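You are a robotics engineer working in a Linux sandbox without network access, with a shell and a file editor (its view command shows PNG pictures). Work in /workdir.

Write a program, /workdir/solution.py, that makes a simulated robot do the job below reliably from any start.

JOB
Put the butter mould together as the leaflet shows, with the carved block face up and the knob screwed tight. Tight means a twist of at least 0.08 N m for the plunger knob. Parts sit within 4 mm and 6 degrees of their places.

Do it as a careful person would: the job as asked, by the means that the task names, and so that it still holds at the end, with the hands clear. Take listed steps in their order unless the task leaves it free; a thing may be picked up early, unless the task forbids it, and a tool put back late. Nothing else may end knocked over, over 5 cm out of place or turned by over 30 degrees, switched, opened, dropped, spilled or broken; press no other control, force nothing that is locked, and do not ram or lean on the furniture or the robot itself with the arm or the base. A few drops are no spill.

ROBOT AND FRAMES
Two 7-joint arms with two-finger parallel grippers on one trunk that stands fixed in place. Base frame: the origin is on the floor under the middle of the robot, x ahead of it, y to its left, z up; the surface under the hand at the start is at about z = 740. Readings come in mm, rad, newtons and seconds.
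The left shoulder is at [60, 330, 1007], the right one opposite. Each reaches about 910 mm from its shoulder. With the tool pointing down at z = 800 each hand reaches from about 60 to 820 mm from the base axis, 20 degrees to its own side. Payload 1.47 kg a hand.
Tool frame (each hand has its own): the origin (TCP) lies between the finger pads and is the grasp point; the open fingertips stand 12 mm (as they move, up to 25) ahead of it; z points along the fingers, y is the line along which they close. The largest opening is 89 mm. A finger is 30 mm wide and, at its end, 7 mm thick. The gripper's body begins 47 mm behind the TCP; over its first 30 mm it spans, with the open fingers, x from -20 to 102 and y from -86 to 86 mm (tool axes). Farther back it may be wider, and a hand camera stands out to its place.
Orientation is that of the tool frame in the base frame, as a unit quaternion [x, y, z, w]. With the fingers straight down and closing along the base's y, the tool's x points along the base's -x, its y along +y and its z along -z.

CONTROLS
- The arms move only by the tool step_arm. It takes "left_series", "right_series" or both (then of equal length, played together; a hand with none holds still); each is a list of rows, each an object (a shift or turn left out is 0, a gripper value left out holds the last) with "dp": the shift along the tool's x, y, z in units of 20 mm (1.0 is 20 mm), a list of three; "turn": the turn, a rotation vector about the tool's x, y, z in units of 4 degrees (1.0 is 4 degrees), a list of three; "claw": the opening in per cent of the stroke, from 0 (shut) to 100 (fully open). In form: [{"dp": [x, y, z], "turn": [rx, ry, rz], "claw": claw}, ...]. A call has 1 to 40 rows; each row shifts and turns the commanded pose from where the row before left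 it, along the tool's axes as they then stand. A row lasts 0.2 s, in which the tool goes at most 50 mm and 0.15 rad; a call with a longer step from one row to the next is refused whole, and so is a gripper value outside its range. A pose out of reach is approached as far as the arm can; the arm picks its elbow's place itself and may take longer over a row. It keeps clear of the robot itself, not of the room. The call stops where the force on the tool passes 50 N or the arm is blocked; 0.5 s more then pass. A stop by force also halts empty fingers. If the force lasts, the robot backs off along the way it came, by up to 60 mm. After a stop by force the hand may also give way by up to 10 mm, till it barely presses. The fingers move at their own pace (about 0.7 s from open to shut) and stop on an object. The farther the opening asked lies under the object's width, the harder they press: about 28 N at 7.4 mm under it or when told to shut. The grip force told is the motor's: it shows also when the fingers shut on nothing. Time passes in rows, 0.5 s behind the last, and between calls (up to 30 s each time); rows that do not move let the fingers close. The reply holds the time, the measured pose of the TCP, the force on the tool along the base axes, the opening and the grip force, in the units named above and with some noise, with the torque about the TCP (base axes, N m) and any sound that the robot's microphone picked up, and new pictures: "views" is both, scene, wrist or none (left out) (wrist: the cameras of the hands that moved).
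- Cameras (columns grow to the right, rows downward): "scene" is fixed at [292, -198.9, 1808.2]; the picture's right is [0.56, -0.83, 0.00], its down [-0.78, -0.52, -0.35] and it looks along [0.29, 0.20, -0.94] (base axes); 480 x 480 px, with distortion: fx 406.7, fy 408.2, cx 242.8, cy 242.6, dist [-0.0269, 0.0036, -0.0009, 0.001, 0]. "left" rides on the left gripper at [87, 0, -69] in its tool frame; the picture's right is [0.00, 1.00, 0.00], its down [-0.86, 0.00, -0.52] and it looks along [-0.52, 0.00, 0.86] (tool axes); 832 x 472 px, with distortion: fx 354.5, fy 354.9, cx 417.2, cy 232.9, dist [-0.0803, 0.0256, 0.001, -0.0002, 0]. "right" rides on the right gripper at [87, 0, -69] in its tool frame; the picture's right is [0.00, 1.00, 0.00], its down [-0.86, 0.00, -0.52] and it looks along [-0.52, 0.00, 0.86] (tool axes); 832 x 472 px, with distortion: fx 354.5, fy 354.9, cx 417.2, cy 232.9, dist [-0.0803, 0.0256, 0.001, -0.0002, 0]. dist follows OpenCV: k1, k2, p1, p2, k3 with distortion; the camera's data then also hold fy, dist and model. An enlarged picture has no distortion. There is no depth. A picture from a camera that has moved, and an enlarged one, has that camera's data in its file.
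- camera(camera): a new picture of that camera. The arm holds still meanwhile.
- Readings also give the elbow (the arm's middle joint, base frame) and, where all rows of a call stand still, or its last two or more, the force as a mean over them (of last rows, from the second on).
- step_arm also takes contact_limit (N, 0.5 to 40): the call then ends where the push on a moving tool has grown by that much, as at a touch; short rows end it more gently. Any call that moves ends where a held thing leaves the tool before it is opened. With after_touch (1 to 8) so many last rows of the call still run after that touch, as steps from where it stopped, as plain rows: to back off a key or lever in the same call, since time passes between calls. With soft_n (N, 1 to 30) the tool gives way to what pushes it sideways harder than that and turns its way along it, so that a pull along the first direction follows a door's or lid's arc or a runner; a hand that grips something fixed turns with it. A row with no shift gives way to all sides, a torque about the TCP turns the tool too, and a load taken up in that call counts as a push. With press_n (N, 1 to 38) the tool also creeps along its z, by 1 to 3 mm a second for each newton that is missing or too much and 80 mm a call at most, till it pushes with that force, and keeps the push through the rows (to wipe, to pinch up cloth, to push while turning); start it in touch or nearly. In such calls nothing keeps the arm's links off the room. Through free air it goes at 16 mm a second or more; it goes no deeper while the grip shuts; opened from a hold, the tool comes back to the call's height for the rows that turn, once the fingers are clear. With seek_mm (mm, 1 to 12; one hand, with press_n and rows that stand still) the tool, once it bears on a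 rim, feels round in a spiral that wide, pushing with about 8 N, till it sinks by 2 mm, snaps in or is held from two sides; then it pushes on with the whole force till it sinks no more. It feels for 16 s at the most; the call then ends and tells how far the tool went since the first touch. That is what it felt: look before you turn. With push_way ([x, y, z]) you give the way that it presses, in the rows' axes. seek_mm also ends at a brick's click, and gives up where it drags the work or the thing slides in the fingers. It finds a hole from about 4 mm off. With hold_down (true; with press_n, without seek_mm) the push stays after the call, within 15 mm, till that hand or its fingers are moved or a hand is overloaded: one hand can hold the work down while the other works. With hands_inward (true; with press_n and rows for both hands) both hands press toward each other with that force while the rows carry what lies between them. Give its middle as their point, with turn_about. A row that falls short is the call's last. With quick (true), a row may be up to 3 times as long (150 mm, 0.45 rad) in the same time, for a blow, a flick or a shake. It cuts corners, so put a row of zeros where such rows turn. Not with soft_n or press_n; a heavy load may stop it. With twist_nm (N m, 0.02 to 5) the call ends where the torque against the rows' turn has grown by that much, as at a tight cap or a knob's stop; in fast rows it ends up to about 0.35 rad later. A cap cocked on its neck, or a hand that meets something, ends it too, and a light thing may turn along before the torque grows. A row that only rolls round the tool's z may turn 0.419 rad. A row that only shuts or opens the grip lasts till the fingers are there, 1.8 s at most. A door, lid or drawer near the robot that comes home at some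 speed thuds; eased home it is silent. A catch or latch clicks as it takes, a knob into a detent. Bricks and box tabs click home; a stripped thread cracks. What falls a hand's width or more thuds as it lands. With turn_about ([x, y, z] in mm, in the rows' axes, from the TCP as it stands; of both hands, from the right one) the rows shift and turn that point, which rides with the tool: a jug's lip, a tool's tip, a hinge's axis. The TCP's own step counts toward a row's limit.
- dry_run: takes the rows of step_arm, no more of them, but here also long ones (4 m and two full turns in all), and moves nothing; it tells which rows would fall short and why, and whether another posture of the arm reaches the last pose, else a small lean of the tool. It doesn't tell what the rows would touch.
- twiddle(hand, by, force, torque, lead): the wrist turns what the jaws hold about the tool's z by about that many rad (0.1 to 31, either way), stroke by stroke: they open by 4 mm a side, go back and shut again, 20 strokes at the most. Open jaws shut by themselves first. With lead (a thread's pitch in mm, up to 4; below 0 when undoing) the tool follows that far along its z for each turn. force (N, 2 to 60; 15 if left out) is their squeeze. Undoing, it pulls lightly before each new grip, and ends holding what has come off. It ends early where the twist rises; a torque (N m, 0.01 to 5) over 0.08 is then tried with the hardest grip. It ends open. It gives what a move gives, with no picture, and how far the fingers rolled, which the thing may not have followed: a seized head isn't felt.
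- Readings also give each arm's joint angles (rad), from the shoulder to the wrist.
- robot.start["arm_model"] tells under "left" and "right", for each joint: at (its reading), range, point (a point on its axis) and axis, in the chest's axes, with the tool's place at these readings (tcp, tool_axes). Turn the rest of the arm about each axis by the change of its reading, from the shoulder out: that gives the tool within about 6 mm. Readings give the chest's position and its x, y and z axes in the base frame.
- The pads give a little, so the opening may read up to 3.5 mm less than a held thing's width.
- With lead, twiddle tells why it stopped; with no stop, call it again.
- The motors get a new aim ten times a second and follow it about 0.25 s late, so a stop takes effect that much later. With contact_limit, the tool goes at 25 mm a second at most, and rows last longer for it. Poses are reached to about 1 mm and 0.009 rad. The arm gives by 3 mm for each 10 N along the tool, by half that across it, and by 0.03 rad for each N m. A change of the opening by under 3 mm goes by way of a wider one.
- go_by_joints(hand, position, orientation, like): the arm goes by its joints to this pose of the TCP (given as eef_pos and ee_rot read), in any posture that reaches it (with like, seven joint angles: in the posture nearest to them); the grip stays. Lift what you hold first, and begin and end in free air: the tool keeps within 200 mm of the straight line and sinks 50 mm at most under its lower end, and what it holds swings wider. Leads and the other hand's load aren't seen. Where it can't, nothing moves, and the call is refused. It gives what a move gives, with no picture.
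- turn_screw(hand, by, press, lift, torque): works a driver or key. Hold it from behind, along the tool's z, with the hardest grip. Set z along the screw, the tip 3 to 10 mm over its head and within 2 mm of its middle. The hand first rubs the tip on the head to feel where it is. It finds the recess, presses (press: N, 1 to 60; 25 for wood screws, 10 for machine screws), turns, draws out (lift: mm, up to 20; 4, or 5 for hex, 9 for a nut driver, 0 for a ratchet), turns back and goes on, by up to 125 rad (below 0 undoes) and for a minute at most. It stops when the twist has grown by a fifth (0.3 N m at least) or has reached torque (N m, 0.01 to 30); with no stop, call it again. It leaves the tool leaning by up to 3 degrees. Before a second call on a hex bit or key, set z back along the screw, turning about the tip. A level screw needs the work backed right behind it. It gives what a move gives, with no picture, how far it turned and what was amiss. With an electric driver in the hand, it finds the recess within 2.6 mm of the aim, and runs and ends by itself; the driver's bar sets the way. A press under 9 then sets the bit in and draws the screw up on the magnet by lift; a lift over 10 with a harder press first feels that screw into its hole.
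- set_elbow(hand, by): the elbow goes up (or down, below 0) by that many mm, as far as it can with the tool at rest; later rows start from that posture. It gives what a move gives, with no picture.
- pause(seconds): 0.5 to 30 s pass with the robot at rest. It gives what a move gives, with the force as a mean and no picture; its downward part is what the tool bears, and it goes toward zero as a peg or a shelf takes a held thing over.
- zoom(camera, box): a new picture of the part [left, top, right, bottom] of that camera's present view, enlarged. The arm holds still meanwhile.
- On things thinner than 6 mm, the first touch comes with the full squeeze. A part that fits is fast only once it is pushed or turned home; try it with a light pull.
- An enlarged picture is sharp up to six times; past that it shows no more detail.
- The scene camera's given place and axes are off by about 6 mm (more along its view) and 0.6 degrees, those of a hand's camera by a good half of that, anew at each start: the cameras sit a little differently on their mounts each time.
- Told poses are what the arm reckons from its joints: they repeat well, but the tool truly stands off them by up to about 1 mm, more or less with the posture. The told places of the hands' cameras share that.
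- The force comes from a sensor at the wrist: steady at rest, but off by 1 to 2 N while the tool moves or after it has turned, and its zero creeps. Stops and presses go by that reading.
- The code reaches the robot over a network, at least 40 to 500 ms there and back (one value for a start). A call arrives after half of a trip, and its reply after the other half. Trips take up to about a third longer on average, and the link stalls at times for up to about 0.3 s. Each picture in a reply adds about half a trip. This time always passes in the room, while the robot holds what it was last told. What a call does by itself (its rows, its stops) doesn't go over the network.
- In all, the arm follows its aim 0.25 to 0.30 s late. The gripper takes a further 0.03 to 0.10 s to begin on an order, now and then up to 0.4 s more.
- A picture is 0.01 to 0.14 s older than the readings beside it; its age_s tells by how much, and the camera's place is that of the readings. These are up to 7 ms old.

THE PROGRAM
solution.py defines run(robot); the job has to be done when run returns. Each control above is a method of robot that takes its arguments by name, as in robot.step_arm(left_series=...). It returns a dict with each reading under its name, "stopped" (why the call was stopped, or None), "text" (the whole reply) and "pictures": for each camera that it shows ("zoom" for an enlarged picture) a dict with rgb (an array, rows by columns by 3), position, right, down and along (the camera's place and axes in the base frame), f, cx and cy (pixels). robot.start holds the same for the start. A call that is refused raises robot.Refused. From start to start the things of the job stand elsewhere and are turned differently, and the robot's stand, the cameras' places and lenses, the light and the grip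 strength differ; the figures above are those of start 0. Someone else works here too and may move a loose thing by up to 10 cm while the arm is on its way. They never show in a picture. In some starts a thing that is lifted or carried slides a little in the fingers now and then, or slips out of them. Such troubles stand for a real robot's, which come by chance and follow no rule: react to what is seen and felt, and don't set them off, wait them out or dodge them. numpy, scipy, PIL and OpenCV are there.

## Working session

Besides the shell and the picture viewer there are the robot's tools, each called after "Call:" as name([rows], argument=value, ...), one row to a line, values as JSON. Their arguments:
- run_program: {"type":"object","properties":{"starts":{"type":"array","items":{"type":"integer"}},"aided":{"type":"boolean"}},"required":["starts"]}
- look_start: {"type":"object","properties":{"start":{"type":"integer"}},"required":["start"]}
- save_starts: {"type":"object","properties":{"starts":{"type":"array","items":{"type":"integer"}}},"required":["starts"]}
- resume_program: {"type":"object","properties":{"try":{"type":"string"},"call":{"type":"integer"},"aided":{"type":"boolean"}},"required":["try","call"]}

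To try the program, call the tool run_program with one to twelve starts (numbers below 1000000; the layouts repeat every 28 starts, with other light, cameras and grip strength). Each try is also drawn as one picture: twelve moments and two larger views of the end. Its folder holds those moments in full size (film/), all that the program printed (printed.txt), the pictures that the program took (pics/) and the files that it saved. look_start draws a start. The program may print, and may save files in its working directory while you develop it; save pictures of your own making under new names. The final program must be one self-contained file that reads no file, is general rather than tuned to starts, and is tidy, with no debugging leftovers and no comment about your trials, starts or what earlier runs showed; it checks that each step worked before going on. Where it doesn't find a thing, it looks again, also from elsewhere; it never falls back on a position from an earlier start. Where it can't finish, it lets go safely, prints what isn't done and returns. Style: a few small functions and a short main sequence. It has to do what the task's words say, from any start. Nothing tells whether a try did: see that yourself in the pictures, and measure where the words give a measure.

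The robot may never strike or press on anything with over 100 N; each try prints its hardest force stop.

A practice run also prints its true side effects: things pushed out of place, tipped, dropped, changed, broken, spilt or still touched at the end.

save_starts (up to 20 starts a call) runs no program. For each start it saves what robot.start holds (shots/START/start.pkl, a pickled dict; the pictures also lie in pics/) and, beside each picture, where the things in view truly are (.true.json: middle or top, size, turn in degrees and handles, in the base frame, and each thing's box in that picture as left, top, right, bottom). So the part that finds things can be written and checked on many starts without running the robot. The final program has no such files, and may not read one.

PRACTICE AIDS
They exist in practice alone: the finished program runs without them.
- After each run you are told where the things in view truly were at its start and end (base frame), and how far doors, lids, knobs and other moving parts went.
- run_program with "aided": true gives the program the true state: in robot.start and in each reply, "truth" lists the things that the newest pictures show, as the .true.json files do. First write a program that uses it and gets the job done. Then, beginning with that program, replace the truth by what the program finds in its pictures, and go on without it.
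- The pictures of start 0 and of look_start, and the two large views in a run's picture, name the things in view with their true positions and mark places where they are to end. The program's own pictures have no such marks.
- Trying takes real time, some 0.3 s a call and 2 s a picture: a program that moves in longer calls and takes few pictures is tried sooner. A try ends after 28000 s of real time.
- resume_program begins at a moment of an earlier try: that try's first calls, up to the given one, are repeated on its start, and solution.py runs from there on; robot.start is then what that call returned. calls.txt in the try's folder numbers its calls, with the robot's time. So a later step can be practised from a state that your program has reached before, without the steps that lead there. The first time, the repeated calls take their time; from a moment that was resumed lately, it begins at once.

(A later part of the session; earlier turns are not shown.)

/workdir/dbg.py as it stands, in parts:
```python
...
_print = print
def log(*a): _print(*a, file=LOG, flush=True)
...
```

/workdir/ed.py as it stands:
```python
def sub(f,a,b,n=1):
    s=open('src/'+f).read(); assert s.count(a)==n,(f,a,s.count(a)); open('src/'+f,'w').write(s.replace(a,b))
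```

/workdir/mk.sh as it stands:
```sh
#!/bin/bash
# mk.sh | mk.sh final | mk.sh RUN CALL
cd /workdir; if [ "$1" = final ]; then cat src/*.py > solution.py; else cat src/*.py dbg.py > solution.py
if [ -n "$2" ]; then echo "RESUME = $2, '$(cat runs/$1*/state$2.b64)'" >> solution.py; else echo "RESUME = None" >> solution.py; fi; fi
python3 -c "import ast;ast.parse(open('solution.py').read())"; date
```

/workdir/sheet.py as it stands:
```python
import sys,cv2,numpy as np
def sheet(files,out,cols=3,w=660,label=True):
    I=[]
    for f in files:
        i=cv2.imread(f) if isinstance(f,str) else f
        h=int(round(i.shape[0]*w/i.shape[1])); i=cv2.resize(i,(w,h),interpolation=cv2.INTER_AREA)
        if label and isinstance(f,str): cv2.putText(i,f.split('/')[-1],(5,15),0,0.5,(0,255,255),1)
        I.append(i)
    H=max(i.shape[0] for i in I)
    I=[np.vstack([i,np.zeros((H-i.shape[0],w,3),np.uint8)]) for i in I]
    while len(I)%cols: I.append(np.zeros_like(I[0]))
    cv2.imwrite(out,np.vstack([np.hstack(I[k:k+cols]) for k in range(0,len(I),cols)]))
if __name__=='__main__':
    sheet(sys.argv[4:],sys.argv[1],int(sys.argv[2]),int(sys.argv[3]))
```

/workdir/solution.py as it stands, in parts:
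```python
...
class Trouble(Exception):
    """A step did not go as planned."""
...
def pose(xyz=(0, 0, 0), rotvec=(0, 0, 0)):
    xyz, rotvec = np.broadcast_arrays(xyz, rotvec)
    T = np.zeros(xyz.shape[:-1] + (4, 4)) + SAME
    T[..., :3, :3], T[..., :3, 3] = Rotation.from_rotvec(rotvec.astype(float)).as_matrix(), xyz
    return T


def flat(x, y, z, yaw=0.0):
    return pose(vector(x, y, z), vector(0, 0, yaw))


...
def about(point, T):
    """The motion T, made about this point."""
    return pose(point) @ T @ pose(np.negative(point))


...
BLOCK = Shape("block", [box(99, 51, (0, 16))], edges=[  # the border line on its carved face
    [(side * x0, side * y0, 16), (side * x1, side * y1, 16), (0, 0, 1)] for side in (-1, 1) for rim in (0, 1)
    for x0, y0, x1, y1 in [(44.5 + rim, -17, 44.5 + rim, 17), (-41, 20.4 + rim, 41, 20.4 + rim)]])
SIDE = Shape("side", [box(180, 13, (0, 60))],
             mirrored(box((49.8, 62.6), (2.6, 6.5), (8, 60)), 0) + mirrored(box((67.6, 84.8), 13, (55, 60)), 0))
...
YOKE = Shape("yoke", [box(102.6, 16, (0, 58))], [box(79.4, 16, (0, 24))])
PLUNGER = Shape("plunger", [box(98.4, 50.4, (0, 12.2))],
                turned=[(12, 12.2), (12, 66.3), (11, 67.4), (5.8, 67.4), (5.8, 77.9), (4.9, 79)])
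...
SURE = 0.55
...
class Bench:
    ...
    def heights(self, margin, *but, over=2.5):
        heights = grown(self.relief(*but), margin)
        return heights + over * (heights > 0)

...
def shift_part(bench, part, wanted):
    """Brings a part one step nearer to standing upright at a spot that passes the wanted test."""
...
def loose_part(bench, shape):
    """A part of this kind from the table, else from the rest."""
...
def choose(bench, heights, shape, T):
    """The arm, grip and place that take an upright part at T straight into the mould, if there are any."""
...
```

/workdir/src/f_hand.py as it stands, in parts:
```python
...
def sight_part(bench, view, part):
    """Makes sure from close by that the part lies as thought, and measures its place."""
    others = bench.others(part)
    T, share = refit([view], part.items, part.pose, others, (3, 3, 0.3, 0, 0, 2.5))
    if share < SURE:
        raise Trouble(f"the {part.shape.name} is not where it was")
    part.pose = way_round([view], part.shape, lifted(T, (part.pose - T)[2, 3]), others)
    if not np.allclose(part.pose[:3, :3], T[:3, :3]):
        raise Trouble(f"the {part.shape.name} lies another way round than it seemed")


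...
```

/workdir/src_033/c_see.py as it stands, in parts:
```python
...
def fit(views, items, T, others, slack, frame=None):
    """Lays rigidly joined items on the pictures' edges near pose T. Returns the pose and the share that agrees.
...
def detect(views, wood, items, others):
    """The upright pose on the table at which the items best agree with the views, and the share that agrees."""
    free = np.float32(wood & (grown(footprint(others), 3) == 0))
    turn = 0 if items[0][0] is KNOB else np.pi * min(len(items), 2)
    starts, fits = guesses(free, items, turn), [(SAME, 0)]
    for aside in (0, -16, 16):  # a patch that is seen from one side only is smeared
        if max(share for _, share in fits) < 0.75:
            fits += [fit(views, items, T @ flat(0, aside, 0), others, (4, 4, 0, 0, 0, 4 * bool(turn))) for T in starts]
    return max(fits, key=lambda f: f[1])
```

```bash
cd /workdir && python3 - <<'EOF'
from ed import sub
sub('c_see.py','''    for aside in (0, -16, 16):  # a patch that is seen from one side only is smeared
        if max(share for _, share in fits) < 0.75:
            fits += [fit(views, items, T @ flat(0, aside, 0), others, (4, 4, 0, 0, 0, 4 * bool(turn))) for T in starts]
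''','''    for x, y in [(0, 0), (0, -16), (0, 16), (-10, 0), (10, 0)]:  # a patch that is seen from one side only is smeared
        if max(share for _, share in fits) < 0.75:
            fits += [fit(views, items, T @ flat(x, y, 0), others, (4, 4, 0, 0, 0, 4 * bool(turn))) for T in starts]
''')
EOF
grep "== state" runs/031_start37/log.txt | head -4; N=$(grep "== state" runs/031_start37/log.txt | grep block | head -1 | awk '{print $3}'); echo $N; ./mk.sh 031_start37 $N
cat > inj_flip.py <<'EOF'
_way, _fp = way_round, fit_part
ON = [True]; SPOIL = {'block': ['y'], 'side': ['y', 'z']}
def way_round(views, shape, T, others):
    U = _way(views, shape, T, others) if ON[0] else T
    if shape in (SIDE, BLOCK): log('   way', ON[0], shape.name, np.diag(inv(T) @ U)[:3], 'up', U[2, 2].round(2))
    return U
def fit_part(bench, shape):
    if shape is YOKE: raise SystemError('test over')
    if SPOIL.get(shape.name) and not any(t.shape is shape and t in bench.things and shape is SIDE for t in bench.things):
        part = loose_part(bench, shape); axis = SPOIL[shape.name].pop(0); _print('spoil', shape.name, axis)
        part.pose = part.pose @ about(shape.middle, pose(rotvec=np.pi * np.eye(3)['xyz'.index(axis)])); ON[0] = False
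        while part.pose[2, 2] < 0.99:
            shift_part(bench, part, lambda T: choose(bench, bench.heights(5, part), shape, T))
        ON[0] = True
    return _fp(bench, shape)
EOF
cat inj_flip.py >> solution.py
```

```text
== state 19 place_base () cpu 27
== state 19 fit_part block cpu 28
== state 35 fit_part side cpu 30
== state 53 fit_part side cpu 31
19
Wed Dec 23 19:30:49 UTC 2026
```

Call:
resume_program(try="031_start37", call=19)

```text
start 37: the program ran to its end; ended at 412 s after 209 calls; force stops 0; side effects: none; picture: runs/037_start37/film.png
truly, at the start (base frame, mm): mould base middle [481.0, -1.0, 755.0], turned -156.0 degrees; carved block middle [569.0, -234.0, 748.0], turned -18.0 degrees; long side middle [657.0, 206.0, 776.0], turned 101.0 degrees; end piece middle [559.0, 187.0, 778.0], turned -79.0 degrees; mould yoke middle [498.0, -138.0, 769.0], turned 6.0 degrees; long side middle [706.0, 215.0, 776.0], turned 101.0 degrees; end piece middle [608.0, 197.0, 778.0], turned -79.0 degrees; mould yoke middle [682.0, -432.0, 769.0], turned 86.0 degrees; butter plunger middle [694.0, -10.0, 779.0], turned 20.0 degrees; plunger knob middle [695.0, -205.0, 759.0], turned 42.0 degrees; drying rest middle [632.0, 201.0, 752.0], turned -79.0 degrees
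truly, at the end (base frame, mm): mould base middle [481.0, -1.0, 755.0], turned -156.0 degrees; carved block middle [571.0, -210.0, 789.0], turned 20.0 degrees; long side middle [657.0, 206.0, 776.0], turned 101.0 degrees; end piece middle [559.0, 187.0, 778.0], turned -79.0 degrees; mould yoke middle [498.0, -138.0, 769.0], turned 6.0 degrees; long side middle [706.0, 215.0, 776.0], turned 101.0 degrees; end piece middle [608.0, 197.0, 778.0], turned -79.0 degrees; mould yoke middle [682.0, -432.0, 769.0], turned 86.0 degrees; butter plunger middle [694.0, -10.0, 779.0], turned 20.0 degrees; plunger knob middle [695.0, -205.0, 759.0], turned 42.0 degrees; leaflet middle [915.0, 52.0, 873.0], turned -87.0 degrees; drying rest middle [632.0, 201.0, 752.0], turned -79.0 degrees
spoil block y
[38] the block is not where it was
[48] the block is not where it was
[58] the block is not where it was
[68] the block is not where it was
[78] the block is not where it was
[88] the block is not where it was
[98] the block is not where it was
[108] the block is not where it was
[118] the block is not where it was
[128] the block is not where it was
[138] the block is not where it was
[148] the block is not where it was
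[158] the block is not where it was
[168] the block is not where it was
[178] the block is not where it was
[188] the block is not where it was
[198] the block is not where it was
[208] the block is not where it was
[218] the block is not where it was
[228] the block is not where it was
Traceback (most recent call last):
  File "solution.py", line 1658, in run
    assemble(bench)
  File "solution.py", line 1560, in assemble
    raise Trouble("still to be fitted: " + ", ".join(shape.name for shape in left))
<run_path>.Trouble: still to be fitted: block, side, side, end piece, end piece, yoke, yoke, plunger, knob

real 566 cpu 35
```

```bash
cd /workdir && grep -n "fit \|way\|>>\|plan\|FIND" runs/037_start37/log.txt | sed -n 1,40p | cut -c1-170 | grep -v "fit refit 3[0-9] block 0.[0-3]" | tail -22; python3 sheet.py v/a.png 3 480 $(ls runs/037_start37/pics/*.png | sed -n '4p;6p;7p;8p;9p;10p')
```

```text
43:   fit refit 48 block 0.49 [-0.   -0.09 -1.25] [-0.  0. -0.]
44:   fit refit 48 block 0.50 [-0.27 -0.04 -2.3 ] [ 0.25 -0.    0.  ]
45:>> the block is not where it was
51:   fit refit 50 block 0.76 [-0.47 -0.01 -0.29] [-0.07  0.03  0.02]
52:   fit refit 50 block 0.76 [-1.03 -0.02 -0.29] [-0.1   0.12  0.09]
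55:   plan block [ 570.66 -210.07  789.5 ] up [ 1. -0.  0.] -> ('right', 51, 'lean', 30, 60, array([ 600., -300.,  748.]), 'up', array([0., 0., 1.])) cpu 1
57:   fit refit 58 block 0.44 [-0.01 -0.1  -0.74] [ 0.02 -0.    0.  ]
58:   fit refit 58 block 0.41 [0.7  1.94 3.82] [-0.42  0.   -0.  ]
59:>> the block is not where it was
65:   fit refit 60 block 0.75 [-0.29 -0.15 -0.14] [-0.05  0.06  0.02]
66:   fit refit 60 block 0.76 [-0.61 -0.2  -0.12] [-0.11  0.12  0.08]
69:   plan block [ 570.48 -209.98  789.5 ] up [ 1. -0.  0.] -> ('right', 51, 'lean', 30, 60, array([ 600., -300.,  748.]), 'up', array([0., 0., 1.])) cpu 1
71:   fit refit 68 block 0.40 [-0.01 -0.05 -0.4 ] [-0.03  0.   -0.  ]
72:   fit refit 68 block 0.46 [ 0.53 -1.97  2.93] [ 0.11 -0.    0.  ]
73:>> the block is not where it was
79:   fit refit 70 block 0.75 [-0.37  0.06 -0.08] [-0.18 -0.   -0.03]
80:   fit refit 70 block 0.75 [-0.83  0.06 -0.07] [-0.3   0.08  0.01]
83:   plan block [ 570.43 -210.08  789.5 ] up [ 1.  0. -0.] -> ('right', 51, 'lean', 30, 60, array([ 600., -300.,  748.]), 'up', array([0., 0., 1.])) cpu 1
85:   fit refit 78 block 0.50 [ 0.02  0.21 -1.16] [-0.01 -0.    0.  ]
86:   fit refit 78 block 0.50 [-0.03  0.29 -1.62] [ 0.35  0.   -0.  ]
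87:>> the block is not where it was
93:   fit refit 80 block 0.76 [-0.3   0.08  0.35] [ 0.    0.17 -0.02]
```

View /workdir/v/a.png

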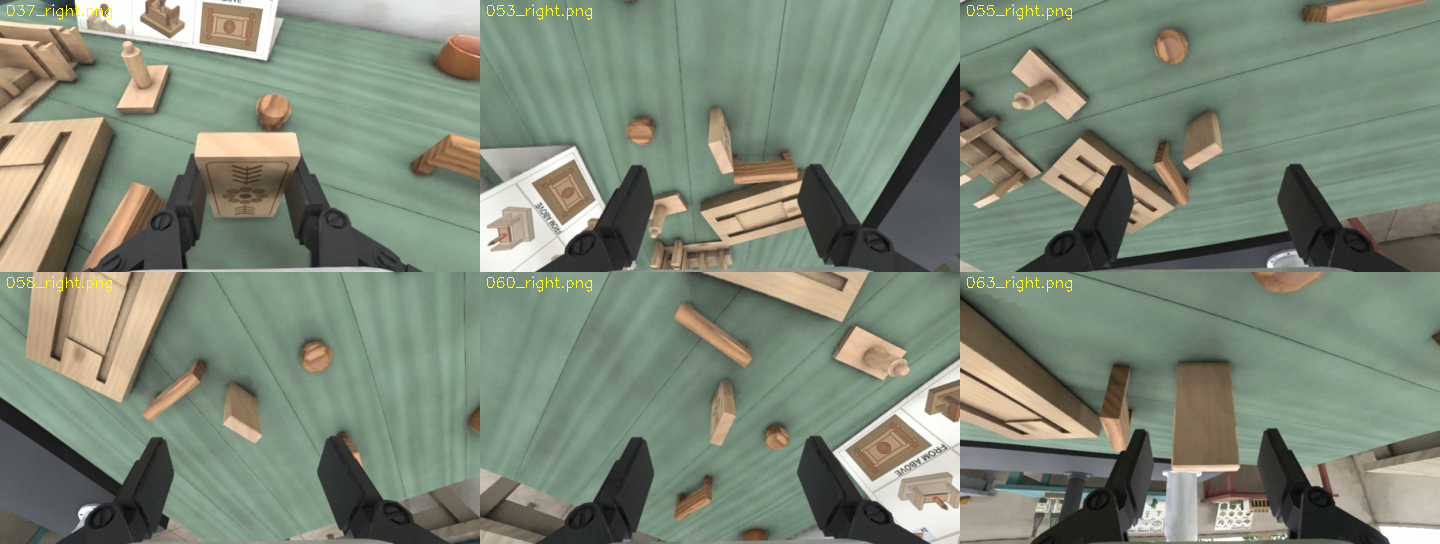

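```bash
cd /workdir && python3 - <<'EOF'
from ed import sub
sub('f_hand.py','''    if share < SURE:
        raise Trouble(f"the {part.shape.name} is not where it was")
''','''    if share < SURE:
        part.lost = True
        raise Trouble(f"the {part.shape.name} is not where it was")
''')
s=open('inj_flip.py').read()
s=s.replace("; ON[0] = False","; ON[0] = False; globals()['SURE'] = 0.2").replace("""        while part.pose[2, 2] < 0.99:
            shift_part(bench, part, lambda T: choose(bench, bench.heights(5, part), shape, T))
        ON[0] = True
""","""        try:
            while part.pose[2, 2] < 0.99:
                shift_part(bench, part, lambda T: choose(bench, bench.heights(5, part), shape, T))
        finally:
            ON[0] = True; globals()['SURE'] = 0.55
""").replace("if shape is YOKE: raise SystemError('test over')","if shape is PLUNGER: raise SystemError('test over')")
open('inj_flip.py','w').write(s)
EOF
./mk.sh 031_start37 19; cat inj_flip.py >> solution.py
```

```text
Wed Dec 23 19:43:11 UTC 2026
```

Call:
resume_program(try="031_start37", call=19)

```text
start 37: the program ran to its end; ended at 1539 s after 809 calls; force stops 0; side effects: bm side1 is still touched; picture: runs/038_start37/film.png
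truly, at the start (base frame, mm): mould base middle [481.0, -1.0, 755.0], turned -156.0 degrees; carved block middle [569.0, -234.0, 748.0], turned -18.0 degrees; long side middle [657.0, 206.0, 776.0], turned 101.0 degrees; end piece middle [559.0, 187.0, 778.0], turned -79.0 degrees; mould yoke middle [498.0, -138.0, 769.0], turned 6.0 degrees; long side middle [706.0, 215.0, 776.0], turned 101.0 degrees; end piece middle [608.0, 197.0, 778.0], turned -79.0 degrees; mould yoke middle [682.0, -432.0, 769.0], turned 86.0 degrees; butter plunger middle [694.0, -10.0, 779.0], turned 20.0 degrees; plunger knob middle [695.0, -205.0, 759.0], turned 42.0 degrees; drying rest middle [632.0, 201.0, 752.0], turned -79.0 degrees
truly, at the end (base frame, mm): mould base middle [481.0, 0.0, 755.0], turned -156.0 degrees; carved block middle [480.0, 0.0, 774.0], turned 24.0 degrees; long side middle [493.0, -30.0, 848.0], turned 24.0 degrees; end piece middle [423.0, -25.0, 802.0], turned -80.0 degrees; mould yoke middle [498.0, -138.0, 769.0], turned 6.0 degrees; long side middle [465.0, 34.0, 793.0], turned -156.0 degrees; end piece middle [529.0, 31.0, 808.0], turned -65.0 degrees; mould yoke middle [331.0, -119.0, 769.0], turned -80.0 degrees; butter plunger middle [694.0, -10.0, 779.0], turned 20.0 degrees; plunger knob middle [695.0, -205.0, 759.0], turned 42.0 degrees; drying rest middle [632.0, 201.0, 752.0], turned -79.0 degrees; leaflet middle [915.0, 52.0, 873.0], turned -87.0 degrees
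spoil block y
[53] the block is not where it was
[96] the block is not where it was
spoil side y
spoil side z
[185] the side lies another way round than it seemed
[277] the yoke does not go in
[320] the yoke does not go in
[355] the right arm fell short of its aim
[387] the left arm fell short of its aim
[412] the left arm fell short of its aim
[437] the left arm fell short of its aim
[462] the left arm fell short of its aim
[487] the left arm fell short of its aim
[512] the left arm fell short of its aim
[537] the left arm fell short of its aim
[562] the left arm fell short of its aim
[587] the left arm fell short of its aim
[613] the left arm fell short of its aim
[638] the left arm fell short of its aim
[663] the left arm fell short of its aim
[688] the left arm fell short of its aim
[713] the left arm fell short of its aim
[738] the left arm fell short of its aim
[763] the left arm fell short of its aim
[788] the left arm fell short of its aim
[828] the mould is not where it was
Traceback (most recent call last):
  File "solution.py", line 1659, in run
    assemble(bench)
  File "solution.py", line 1561, in assemble
    raise Trouble("still to be fitted: " + ", ".join(shape.name for shape in left))
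<run_path>.Trouble: still to be fitted: side, yoke, yoke, plunger, knob

real 2149 cpu 64
```

```bash
cd /workdir && ls && wc -l src/* && cat mk.sh && cat inj_flip.py && ls runs | tail -20
```

```text
base.py
chk.py
dbg.py
dbg0.py
dev.py
dims0.py
ed.py
final_033.py
final_035.py
geo.py
geo1.py
inj_flip.py
kin.py
lab.py
layouts.py
lg.sh
lg2.sh
lib.py
main.py
mk.sh
old
pfit.py
pics
plib.py
runs
sheet.py
shots
show.py
solution.py
src
src_033
start0
t1.py
t10.py
t11.py
t12.out
t12.py
t13.py
t14.py
t15.py
t16.py
t17.py
t18.py
t19.py
t2.py
t20.py
t21.py
t22.py
t23.py
t24.py
t25.py
t26.py
t27.py
t28.py
t29.py
t3.py
t30.py
t31.py
t32.py
t33.py
t34.py
t35.py
t36.py
t37.py
t4.py
t5.py
t6.py
t7.py
t8.py
t9.py
unk.pkl
v
   83 src/a_head.py
  159 src/b_shape.py
  257 src/c_see.py
  151 src/c_tumbled.py
  187 src/d_arm.py
  176 src/e_bench.py
   96 src/f_hand.py
  148 src/f_shift.py
  324 src/g_job.py
 1581 total
#!/bin/bash
# mk.sh | mk.sh final | mk.sh RUN CALL
cd /workdir; if [ "$1" = final ]; then cat src/*.py > solution.py; else cat src/*.py dbg.py > solution.py
if [ -n "$2" ]; then echo "RESUME = $2, '$(cat runs/$1*/state$2.b64)'" >> solution.py; else echo "RESUME = None" >> solution.py; fi; fi
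python3 -c "import ast;ast.parse(open('solution.py').read())"; date
_way, _fp = way_round, fit_part
ON = [True]; SPOIL = {'block': ['y'], 'side': ['y', 'z']}
def way_round(views, shape, T, others):
    U = _way(views, shape, T, others) if ON[0] else T
    if shape in (SIDE, BLOCK): log('   way', ON[0], shape.name, np.diag(inv(T) @ U)[:3], 'up', U[2, 2].round(2))
    return U
def fit_part(bench, shape):
    if shape is PLUNGER: raise SystemError('test over')
    if SPOIL.get(shape.name) and not any(t.shape is shape and t in bench.things and shape is SIDE for t in bench.things):
        part = loose_part(bench, shape); axis = SPOIL[shape.name].pop(0); _print('spoil', shape.name, axis)
        part.pose = part.pose @ about(shape.middle, pose(rotvec=np.pi * np.eye(3)['xyz'.index(axis)])); ON[0] = False; globals()['SURE'] = 0.2
        try:
            while part.pose[2, 2] < 0.99:
                shift_part(bench, part, lambda T: choose(bench, bench.heights(5, part), shape, T))
        finally:
            ON[0] = True; globals()['SURE'] = 0.55
    return _fp(bench, shape)
033_start48
033_start49
033_start50
033_start53
033_start55
034_start43
035_start38
035_start41
035_start52
035_start56
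035_start60
035_start64
035_start65
035_start68
035_start74
035_start78
035_start79
035_start82
037_start37
038_start37
```

```bash
cd /workdir && cat src/a_head.py src/b_shape.py src/c_see.py
```

```text
"""Puts the butter mould together: block, long sides, end pieces, yokes, plunger, knob.

Lengths are in mm and angles in radians. A pose is a 4 x 4 matrix in the robot's base frame; most helpers
also take a stack of poses. Parts are found by laying their outlines on the edges in the hands' pictures.
"""
import collections
import contextlib
import functools
import itertools

import cv2
import numpy as np
from numpy.linalg import inv
from scipy.ndimage import distance_transform_cdt, grey_closing
from scipy.optimize import least_squares
from scipy.spatial.transform import Rotation

TABLE = 740.0
DEG = np.pi / 180
SAME = np.eye(4)


class Trouble(Exception):
    """A step did not go as planned."""


def vector(*coordinates):
    return np.stack(np.broadcast_arrays(*coordinates), -1).astype(float)


def pose(xyz=(0, 0, 0), rotvec=(0, 0, 0)):
    xyz, rotvec = np.broadcast_arrays(xyz, rotvec)
    T = np.zeros(xyz.shape[:-1] + (4, 4)) + SAME
    T[..., :3, :3], T[..., :3, 3] = Rotation.from_rotvec(rotvec.astype(float)).as_matrix(), xyz
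    return T


def flat(x, y, z, yaw=0.0):
    return pose(vector(x, y, z), vector(0, 0, yaw))


def apply(T, points):
    return np.asarray(points) @ T[..., :3, :3].swapaxes(-1, -2) + (T[:3, 3] if T.ndim == 2 else T[:, None, :3, 3])


def rotvec(T):
    return Rotation.from_matrix(T[..., :3, :3]).as_rotvec()


def heading(T):
    return np.arctan2(T[..., 1, 0], T[..., 0, 0])


def lean(T):
    """The angle between the pose's z and the vertical, up or down."""
    return np.arccos(abs(T[..., 2, 2]).clip(max=1))


def upright(T):
    return flat(*T[:3, 3], heading(T))


def lifted(T, height):
    return flat(0, 0, height) @ T


def about(point, T):
    """The motion T, made about this point."""
    return pose(point) @ T @ pose(np.negative(point))


def norm(v):
    return np.linalg.norm(v, axis=-1)


def unit(v):
    return v / norm(v)[..., None]


def bearing(angle):
    return vector(np.cos(angle), np.sin(angle), 0)


# ---------------------------------------------------------------- shapes

def box(x, y, z):
    """A box as its two corners; a single number is a width about the middle."""
    return np.array([(-s / 2, s / 2) if np.isscalar(s) else sorted(s) for s in (x, y, z)], float).T


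def mirrored(b, axis):
    other = b.copy()
    other[:, axis] = -b[::-1, axis]
    return [b, other]


class Shape:
    """Boxes with boxes cut from them, and a turned profile of (radius, z). The origin is under its middle."""

    def __init__(self, name, solids=(), cuts=(), turned=(), edges=()):
        self.name, self.turned = name, np.array(turned, float).reshape(-1, 2)
        self.boxes, self.edges = np.zeros((0, 2, 3)), np.array(edges, float).reshape(-1, 3, 3)
        self.solids, self.cuts = np.reshape(solids, (-1, 2, 3)), np.reshape(cuts, (-1, 2, 3))
        if len(solids):
            self.carve()
        rings = [(r * np.cos(a), r * np.sin(a), z) for r, z in turned for a in np.arange(16) * np.pi / 8]
        self.points = np.vstack([self.edges[:, 0], self.edges[:, 1], np.reshape(rings, (-1, 3))])
        self.bounds = np.array([self.points.min(0), self.points.max(0)])
        self.middle = self.bounds.mean(0)

    def carve(self):
        """Splits the shape into cells, and keeps the full cells and the creases between them."""
        corners = np.vstack([self.solids, self.cuts]).clip(self.solids.min((0, 1)), self.solids.max((0, 1)))
        lines = [np.unique(corners[..., k]) for k in range(3)]
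        low, high = (np.stack(np.meshgrid(*[g[s] for g in lines], indexing="ij"), -1)
                     for s in (slice(-1), slice(1, None)))
        full = within(self.solids, (low + high) / 2) & ~within(self.cuts, (low + high) / 2)
        self.boxes = np.stack([low[full], high[full]], 1)
        edges = []
        for order in ([0, 1, 2], [1, 2, 0], [2, 0, 1]):
            filled, (a, b, c) = np.pad(full.transpose(order), 1).astype(int), (lines[k] for k in order)
            for j, k in np.ndindex(len(b), len(c)):
                around = filled[:, j:j + 2, k:k + 2]
                crease = np.flatnonzero(np.diff(around.sum((1, 2)) % 2))
                for first, last in crease.reshape(-1, 2):
                    four = around[first + 1]
                    out = 0, four[0].sum() - four[1].sum(), four[:, 0].sum() - four[:, 1].sum()
                    edges.append(np.array([(a[first], b[j], c[k]), (a[last], b[j], c[k]), out])[:, np.argsort(order)])
        self.edges = np.vstack([self.edges, edges])

    def contains(self, points):
        inside = within(self.solids, points) & ~within(self.cuts, points)
        if len(self.turned):
            inside |= norm(points[..., :2]) <= np.interp(points[..., 2], *self.turned.T[::-1], left=-1, right=-1)
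        return inside

    def layers(self):
        """Points close together all through the shape, and how many steps each lies from the open air."""
        grid = vector(*np.ix_(*[np.linspace(low, high, int((high - low) / 1.7) + 2) for low, high in self.bounds.T]))
        return grid, distance_transform_cdt(np.pad(self.contains(grid), 1), "taxicab")[1:-1, 1:-1, 1:-1]

    def skin(self):
        grid, depth = self.layers
        return grid[depth == 1]

    def core(self):
        grid, depth = self.layers
        return grid[depth > 2][::7]

    def sample(self):
        """The corners and a few points between them."""
        return np.vstack([np.unique(self.points, axis=0), np.random.default_rng(0).permutation(self.skin)[:150]])

    def outline(self, eye, step):
        """Points on the lines that may show from the eye, with their tangents and outward directions."""
        lines, found = list(self.edges), []
        for (r0, z0), (r1, z1) in zip(self.turned, self.turned[1:]):
            facing = (r0 + (r1 - r0) * (eye[2] - z0) / (z1 - z0)) / norm(eye[:2]) if z1 != z0 else 2
            for side in (-1, 1) if abs(facing) < 1 else ():
                angle = np.arctan2(eye[1], eye[0]) + side * np.arccos(facing)
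                out = np.array([np.cos(angle), np.sin(angle), 0])
                lines.append((r0 * out + (0, 0, z0), r1 * out + (0, 0, z1), 2 * out))
        for a, b, out in lines:
            s = spread(norm(b - a), step)
            found.append(np.broadcast_arrays(a + s * (b - a), (b - a) / norm(b - a), out))
        for r, z in self.turned:
            angle = 2 * np.pi * spread(2 * np.pi * r, step)
            out = np.cos(angle) * (1, 0, 0) + np.sin(angle) * (0, 1, 0)
            found.append((r * out + (0, 0, z), np.cross((0, 0, 1), out), 2 * out + (0, 0, 0.5)))
        return np.concatenate(found, 1)

    def hides(self, points, eye):
        """Which of the points this shape hides from the eye."""
        ray = eye - points + 1e-9
        hidden = crosses(self.bounds[None], points, ray)
        hidden[hidden] = crosses(self.boxes, points[hidden], ray[hidden])
        for (r0, z0), (r1, z1) in zip(self.turned, self.turned[1:]):
            t0, t1 = np.sort([(z - points[:, 2]) / ray[:, 2] for z in (z0, z1)], 0).clip(0, 1)
            nearest = -(points[:, :2] * ray[:, :2]).sum(1) / (ray[:, :2] ** 2).sum(1)
            for t in (t0, t1, nearest.clip(t0, t1)) if z1 != z0 else ():
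                at = points + t[:, None] * ray
                hidden |= (t1 > t0) & (norm(at[:, :2]) < r0 + (r1 - r0) * (at[:, 2] - z0) / (z1 - z0))
        return hidden


def within(boxes, points):
    x, y, z = np.moveaxis(points, -1, 0).copy()
    inside = np.zeros(x.shape, bool)
    for (x0, y0, z0), (x1, y1, z1) in boxes:
        inside |= (x >= x0) & (x <= x1) & (y >= y0) & (y <= y1) & (z >= z0) & (z <= z1)
    return inside


def crosses(boxes, points, rays):
    a, b = ((boxes[:, k] - points[:, None]) / rays[:, None] for k in (0, 1))
    return (np.minimum(a, b).max(2).clip(0) < np.maximum(a, b).min(2).clip(max=1)).any(1)


def spread(length, step):
    """Fractions along a line, clear of its ends."""
    n = max(1, int(length / step))
    return (np.arange(n)[:, None] + 0.5) / n


BASE = Shape("base", [box(220, 140, (0, 30))],
             mirrored(box(181.4, (25.4, 39.6), (22, 30)), 1) + [box(100.7, 50.8, (26, 30))])
REST = Shape("rest", [box(120, 190, (0, 6)), box(50, 190, (6, 24))],
             [box(50, (y - 7.2, y + 7.2), (6, 24)) for y in (-75, -25, 25, 75)])
BLOCK = Shape("block", [box(99, 51, (0, 16))], edges=[  # the border line on its carved face
    [(side * x0, side * y0, 16), (side * x1, side * y1, 16), (0, 0, 1)] for side in (-1, 1) for rim in (0, 1)
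    for x0, y0, x1, y1 in [(44.5 + rim, -17, 44.5 + rim, 17), (-41, 20.4 + rim, 41, 20.4 + rim)]])
SIDE = Shape("side", [box(180, 13, (0, 60))],
             mirrored(box((49.8, 62.6), (2.6, 6.5), (8, 60)), 0) + mirrored(box((67.6, 84.8), 13, (55, 60)), 0))
END = Shape("end piece", [box(58.8, 12, (0, 64))], mirrored(box((26.6, 29.4), 12, (0, 2.8)), 0))
YOKE = Shape("yoke", [box(102.6, 16, (0, 58))], [box(79.4, 16, (0, 24))])
PLUNGER = Shape("plunger", [box(98.4, 50.4, (0, 12.2))],
                turned=[(12, 12.2), (12, 66.3), (11, 67.4), (5.8, 67.4), (5.8, 77.9), (4.9, 79)])
KNOB = Shape("knob", turned=[(14, 0), (14, 18.4), (19.8, 18.4), (21, 25.5), (20, 32.5), (12, 39)])
PADS = Shape("outline of the open fingers", edges=[
    np.multiply(line, (1, side, 1)) for side in (-1, 1) for line in [
        [(-10, 44.4, 10.5), (12, 44.4, 10.5), (0, -1, 1)], [(-14.3, 44.4, -23), (-14.3, 44.4, 7), (-1, -1, 0)],
        [(16.7, 51.4, -6), (16.7, 51.4, 8), (1, 1, 0)]]])


def fingertip(opening):
    """How far the fingertips stand ahead of the TCP."""
    return np.sqrt(55 ** 2 - (opening / 2 - 8) ** 2) - 29.5


@functools.lru_cache
def fingers(opening):
    """The fingers and the gripper's body in the tool frame, a little too large."""
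    tip, y = fingertip(opening), opening / 2
    return Shape("fingers", mirrored(box(35, (y - 1, y + 9), (tip - 43, tip + 1.5)), 1)
                 + mirrored(box(22, (y, y + 15), (tip - 43, tip - 8)), 1)
                 + mirrored(box(35, (min(y, 12) - 1, y + 22), (-47, tip - 38)), 1) + [box(46, 172, (-77, -38))])


# ---------------------------------------------------------------- seeing

WOOD, OTHER, GREEN, DARK = range(4)
SURE = 0.55
CELL = 2.5
GRID = np.stack(np.meshgrid(np.arange(150, 1050, CELL), np.arange(-750, 750, CELL), indexing="ij"), -1)


class View:
    """A picture from a hand's camera, with its pixels sorted into wood, table and the like."""

    def __init__(self, arm):
        self.arm, self.lens, self.tool = arm, arm.reading["pictures"][arm.name], arm.tool
        self.hand = [(fingers(round(arm.opening)), self.tool)]
        rgb = self.lens["rgb"].astype(np.float32)
        self.tone = cv2.GaussianBlur(np.sqrt(rgb), (0, 0), 0.7)
        smooth = cv2.GaussianBlur(rgb, (0, 0), 0.8) + 4
        red = np.log(smooth[..., 0] / smooth[..., 1])
        green = red < min(np.percentile(red, 3) + 0.08, -0.09)
        red -= np.median(red[green]) if green.any() else -0.19
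        self.kind = np.select([red > 0.225, red < 0.07, smooth[..., 1] < 0.45 * np.percentile(smooth[..., 1], 70)],
                              [WOOD, GREEN, DARK], OTHER).astype(np.uint8)

    @property
    def camera(self):
        return self.tool @ self.arm.mount

    def pixel(self, x, y, z):
        """Column and row of a point in the camera's frame."""
        x, y = ((side / z.clip(1)).clip(-2, 2) for side in (x, y))
        k1, k2, p1, p2, _ = self.lens["dist"]
        r2 = x * x + y * y
        gain = 1 + (k1 + k2 * r2) * r2 + 2 * p1 * y + 2 * p2 * x
        return self.lens["f"] * (x * gain + p2 * r2) + self.lens["cx"], self.lens["fy"] * (y * gain + p1 * r2) + self.lens["cy"]

    def project(self, points, camera=None):
        points = apply(inv(self.camera if camera is None else camera), points)
        return np.stack(self.pixel(*np.moveaxis(points, -1, 0)), -1)

    def kind_at(self, points):
        at = np.atleast_2d(self.project(points).astype(np.float32).T)
        return cv2.remap(self.kind, np.atleast_2d(at[0]), np.atleast_2d(at[1]), cv2.INTER_NEAREST,
                         borderValue=DARK).T.reshape(points.shape[:-1])

    def visible(self, items, others):
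        """The outline points of the items, a list of (shape, pose), that nothing known hides."""
        eye, found = self.camera[:3, 3], []
        for shape, T in items:
            step = np.clip(norm(eye - T[:3, 3]) / 70, 1.5, 5)
            points, tangents, outward = shape.outline(apply(inv(T), eye), step)
            found.append((apply(T, points), tangents @ T[:3, :3].T, outward @ T[:3, :3].T))
        found = np.concatenate(found, 1)
        at = self.project(found[0])
        found = found[:, ((at > 5) & (at < np.array(self.kind.shape[::-1]) - 6)).all(1)]
        for shape, T in [*items, *others, *self.hand]:
            found = found[:, ~shape.hides(apply(inv(T), found[0] + 0.1 * found[2]), apply(inv(T), eye))]
        return found

    def edges(self, points, tangents, reach):
        """Across each point: the line's normal, and strength and exact offset of the edges within reach pixels."""
        at = self.project(points)
        along = self.project(points + 0.1 * tangents) - at
        along /= norm(along)[:, None] + 1e-12
        normal, offsets = along[:, ::-1] * (-1, 1), np.arange(-reach - 2, reach + 3)
        probe = (at[:, None, None] + offsets[:, None, None] * normal[:, None, None]
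                 + np.linspace(-2, 2, 3)[:, None] * along[:, None, None]).reshape(len(at), -1, 2).astype(np.float32)
        tone = cv2.remap(self.tone, probe[..., 0], probe[..., 1], cv2.INTER_CUBIC, borderMode=cv2.BORDER_REPLICATE)
        tone = tone.reshape(len(at), -1, 3, 3).mean(2)
        slope = norm(tone[:, 2:] - tone[:, :-2]) / 2
        a, b, c = slope[:, :-2], slope[:, 1:-1], slope[:, 2:]
        strength = ((b >= a) & (b > c)) * (b - 0.08).clip(0) / (b + 0.15)
        return normal, strength, offsets[2:-2] + (0.5 * (a - c) / np.minimum(a - 2 * b + c, -1e-6)).clip(-0.5, 0.5)


def placed(T, items):
    return [(shape, T @ place) for shape, place in items]


def gather(views, items, T, others, slack, sigmas):
    """Edge profiles round the items at T, and how each point shifts across its line as T changes by its slack."""
    rows = []
    for view in views:
        points, tangents, _ = view.visible(placed(T, items), others)
        if len(points) > 5:
            shifts = [view.project(apply(T @ pose(*(1e-3 * d).reshape(2, 3)) @ inv(T), points)) for d in np.diag(slack)]
            rows.append((view, points, tangents, (np.stack(shifts, 1) - view.project(points)[:, None]) * 1e3))
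    if not rows:
        return None
    reach = int(min(3 + sigmas * np.percentile(np.concatenate([norm(norm(r[3])) for r in rows]), 80), 70))
    found = []
    for view, points, tangents, shifts in rows:
        normal, strength, offset = view.edges(points, tangents, reach)
        found.append((np.einsum("nkd,nd->nk", shifts, normal), strength, offset))
    return [np.concatenate(f) for f in zip(*found)]


def nearest_edges(strength, offset, guess, width):
    """For each point the edge that best suits the guessed offset: its offset and its weight."""
    weight = strength / (1 + ((offset - guess[:, None]) / width) ** 2) ** 2
    best = np.arange(len(guess)), weight.argmax(1)
    return offset[best], weight[best]


def settle(shift, strength, offset, change, prior, widths):
    """Robust least squares for the change of pose, in units of its slack; also how well the edges then agree."""
    for width in widths:
        seen, weight = nearest_edges(strength, offset, shift @ change, width)
        change = np.linalg.solve(shift.T @ (shift * weight[:, None]) + np.eye(6), shift.T @ (weight * seen) - prior)
    return change, nearest_edges(strength, offset, shift @ change, 1.2)[1].mean()


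def search(shift, strength, offset):
    """The change of pose, within about two slacks, that lays the outline on the most edges."""
    every = slice(None, None, 1 + len(shift) // 400)
    shift, strength, offset = shift[every], strength[every], offset[every]
    reach = strength.shape[1] // 2
    near = cv2.GaussianBlur(cv2.dilate(strength.astype(np.float32), np.ones((1, 3))), (15, 1), 0.6 + reach / 25)
    tries = np.random.default_rng(0).normal(size=(4000, 6)) * np.linspace(0, 1.3, 4000)[:, None] ** 0.4
    at = (tries @ shift.T + reach + 0.5).astype(int).clip(0, 2 * reach)
    best = np.argsort(-near[np.arange(len(shift)), at].mean(1))[:16]
    return max((settle(shift, strength, offset, c, 0, (4, 2.5, 1.5, 1.2)) for c in tries[best]), key=lambda s: s[1])[0]


def fit(views, items, T, others, slack, frame=None):
    """Lays rigidly joined items on the pictures' edges near pose T. Returns the pose and the share that agrees.

    The slack tells how far T may be off along and about the frame's axes (mm and degrees), by default level ones.
    """
    frame = upright(T) if frame is None else frame
    lie, slack, total = inv(frame) @ T, np.multiply(slack, [1] * 3 + [DEG] * 3), np.zeros(6)
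    for sigmas in (2, 0, 0):
        seen = gather(views, placed(lie, items), frame, others, slack, sigmas)
        if seen is None:
            return T, 0.0
        change = search(*seen) if sigmas else settle(*seen, np.zeros(6), total, (1.5, 1, 0.8))[0]
        frame, total = frame @ pose(*(change * slack).reshape(2, 3)), total + change
    return frame @ lie, agreement(views, placed(frame @ lie, items), others).mean()


def refit(views, items, T, others, slack, frame=None, sinks=(0,)):
    """Like fit, but it stays close to T unless a pose farther off, or sunk by so much, agrees clearly better."""
    kept = fit(views, items, T, others, np.multiply(slack, 0.15), frame)
    moved = max((fit(views, items, lifted(T, -sink), others, slack, frame) for sink in sinks), key=lambda f: f[1])
    return moved if moved[1] > kept[1] + 0.04 else kept


def agreement(views, items, others):
    """A mark for each point of the items' outline: 1 on an edge, 0 off it, 1 less where the table shows through."""
    marks = [np.zeros(8)]
    for view in views:
        points, tangents, outward = view.visible(items, others)
        if len(points) > 5:
            _, strength, offset = view.edges(points, tangents, 3)
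            weight = nearest_edges(strength, offset, np.zeros(len(points)), 1.8)[1]
            marks.append((weight / 0.3).clip(0, 1) - (view.kind_at(points - 2 * outward) == GREEN))
    return np.concatenate(marks)


def sighting(view, items, T, others, slack):
    """Points of the items at T, where their edges truly show in the view, and the edges' weighted normals."""
    U, share = fit([view], items, T, others, slack)
    points, tangents, _ = view.visible(placed(U, items), others)
    if share < SURE or len(points) < 40:
        return None
    normal, strength, offset = view.edges(points, tangents, 3)
    off, weight = nearest_edges(strength, offset, np.zeros(len(points)), 1)
    return apply(T @ inv(U), points), view.project(points) + off[:, None] * normal, normal * np.sqrt(weight)[:, None]


def calibrate(arm, views, groups):
    """Finds how the arm's camera truly sits, from its own fingers and from things, as (items, pose), seen all round."""
    views, seen = [view for view in views if view.arm is arm], []
    loose = 5 if len(groups) == 1 else 1.5
    slack = loose, loose, 0.7 * loose, 0.3, 0.3, 0.3 * loose
    for (k, view), (n, (items, T)) in itertools.product(enumerate(views), enumerate(groups)):
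        others = [item for m, (i, U) in enumerate(groups) if m != n for item in placed(U, i)]
        seen.append((k, n, sighting(view, items, T, others, slack)))
    first = arm.first_view
    pads = sighting(first, [(PADS, SAME)], first.tool, (), (loose, loose, loose, 0, 0, 0.4))
    slack = np.r_[[3] * 3, [0.35 * DEG] * 3, ([0.2] * 3 + [0.02 * DEG] * 3) * len(views), [5, 5, 3 * DEG] * len(groups)]

    def misfit(x):
        change = (x * slack).reshape(-1, 3)
        mount = arm.told_mount @ pose(*change[:2])
        cameras = [view.tool @ pose(*change[2 * k + 2:2 * k + 4]) @ mount for k, view in enumerate(views)]
        moves = [T @ flat(dx, dy, 0, turn) @ inv(T) for (_, T), (dx, dy, turn) in zip(groups, change[-len(groups):])]
        sights = [(views[k], inv(moves[n]) @ cameras[k], 0.4, *s) for k, n, s in seen if s]
        sights += [(first, first.tool @ mount, 2.5, *pads)] if pads else []
        return np.concatenate([x] + [weight * ((view.project(points, camera) - at) * normal).sum(1)
                                     for view, camera, weight, points, at, normal in sights])

    best = least_squares(misfit, np.zeros(len(slack)), loss="soft_l1", max_nfev=12).x * slack
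    arm.mount = arm.told_mount @ pose(best[:3], best[3:6])


def level(views, height):
    """For each cell of the grid at this height over the table, how many views show each kind."""
    points = np.dstack([GRID, np.full(GRID.shape[:2], TABLE + height)]).astype(np.float32)
    kinds = np.array([view.kind_at(points) for view in views])
    return [(kinds == kind).sum(0) for kind in (WOOD, OTHER, GREEN)]


def wood_map(views):
    """The cells over which there may be wood, by all the views."""
    return np.any([(wood > other) & (green == 0) for wood, other, green in (level(views, h) for h in (7, 28, 45))], 0)


def cells(points, corner=GRID[0, 0], size=GRID.shape[:2]):
    return tuple(((points[..., k] - corner[k]) / CELL + 0.5).astype(int).clip(0, size[k] - 1) for k in (0, 1))


def footprint(items, corner=GRID[0, 0], size=GRID.shape[:2]):
    """The height of the items over each cell, 0 where there is none."""
    heights = np.zeros(size)
    for shape, T in items:
        points = apply(T, shape.skin)
        np.maximum.at(heights, cells(points, corner, size), points[:, 2] - TABLE)
    return heights


def grown(grid, margin):
    size = 2 * round(margin / CELL) + 1
    return cv2.dilate(grid.astype(np.float32), cv2.getStructuringElement(cv2.MORPH_ELLIPSE, (size, size)))


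def distance_to(grid):
    return CELL * cv2.distanceTransform(np.uint8(grid == 0), cv2.DIST_L2, 5)


def guesses(wood, items, turn, count=4):
    """Poses at which the upright items best fill a patch of wood with no wood round it."""
    radius = max(norm(apply(T, shape.points)[:, :2]).max() for shape, T in items) + 16
    half, scores = int(radius / CELL), []
    yaws = np.arange(0, turn, min(7 / radius, 12 * DEG)) if turn else [0]
    for yaw in yaws:
        inside = footprint(placed(flat(0, 0, TABLE, yaw), items), (-half * CELL,) * 2, (2 * half + 1,) * 2) > 0
        ring = grown(inside, 12) - grown(inside, 3)
        scores.append(cv2.filter2D(wood, -1, np.float32(inside / inside.sum() - ring / ring.sum())))
    best, found = np.max(scores, 0), []
    while len(found) < count and best.max() > 0.45:
        i, j = np.unravel_index(best.argmax(), best.shape)
        found.append(flat(*GRID[i, j], TABLE, yaws[np.argmax([s[i, j] for s in scores])]))
        best[norm(GRID - GRID[i, j]) < 0.6 * radius] = 0
    return found


def detect(views, wood, items, others):
    """The upright pose on the table at which the items best agree with the views, and the share that agrees."""
    free = np.float32(wood & (grown(footprint(others), 3) == 0))
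    turn = 0 if items[0][0] is KNOB else np.pi * min(len(items), 2)
    starts, fits = guesses(free, items, turn), [(SAME, 0)]
    for x, y in [(0, 0), (0, -16), (0, 16), (-10, 0), (10, 0)]:  # a patch that is seen from one side only is smeared
        if max(share for _, share in fits) < 0.75:
            fits += [fit(views, items, T @ flat(x, y, 0), others, (4, 4, 0, 0, 0, 4 * bool(turn))) for T in starts]
    return max(fits, key=lambda f: f[1])
```

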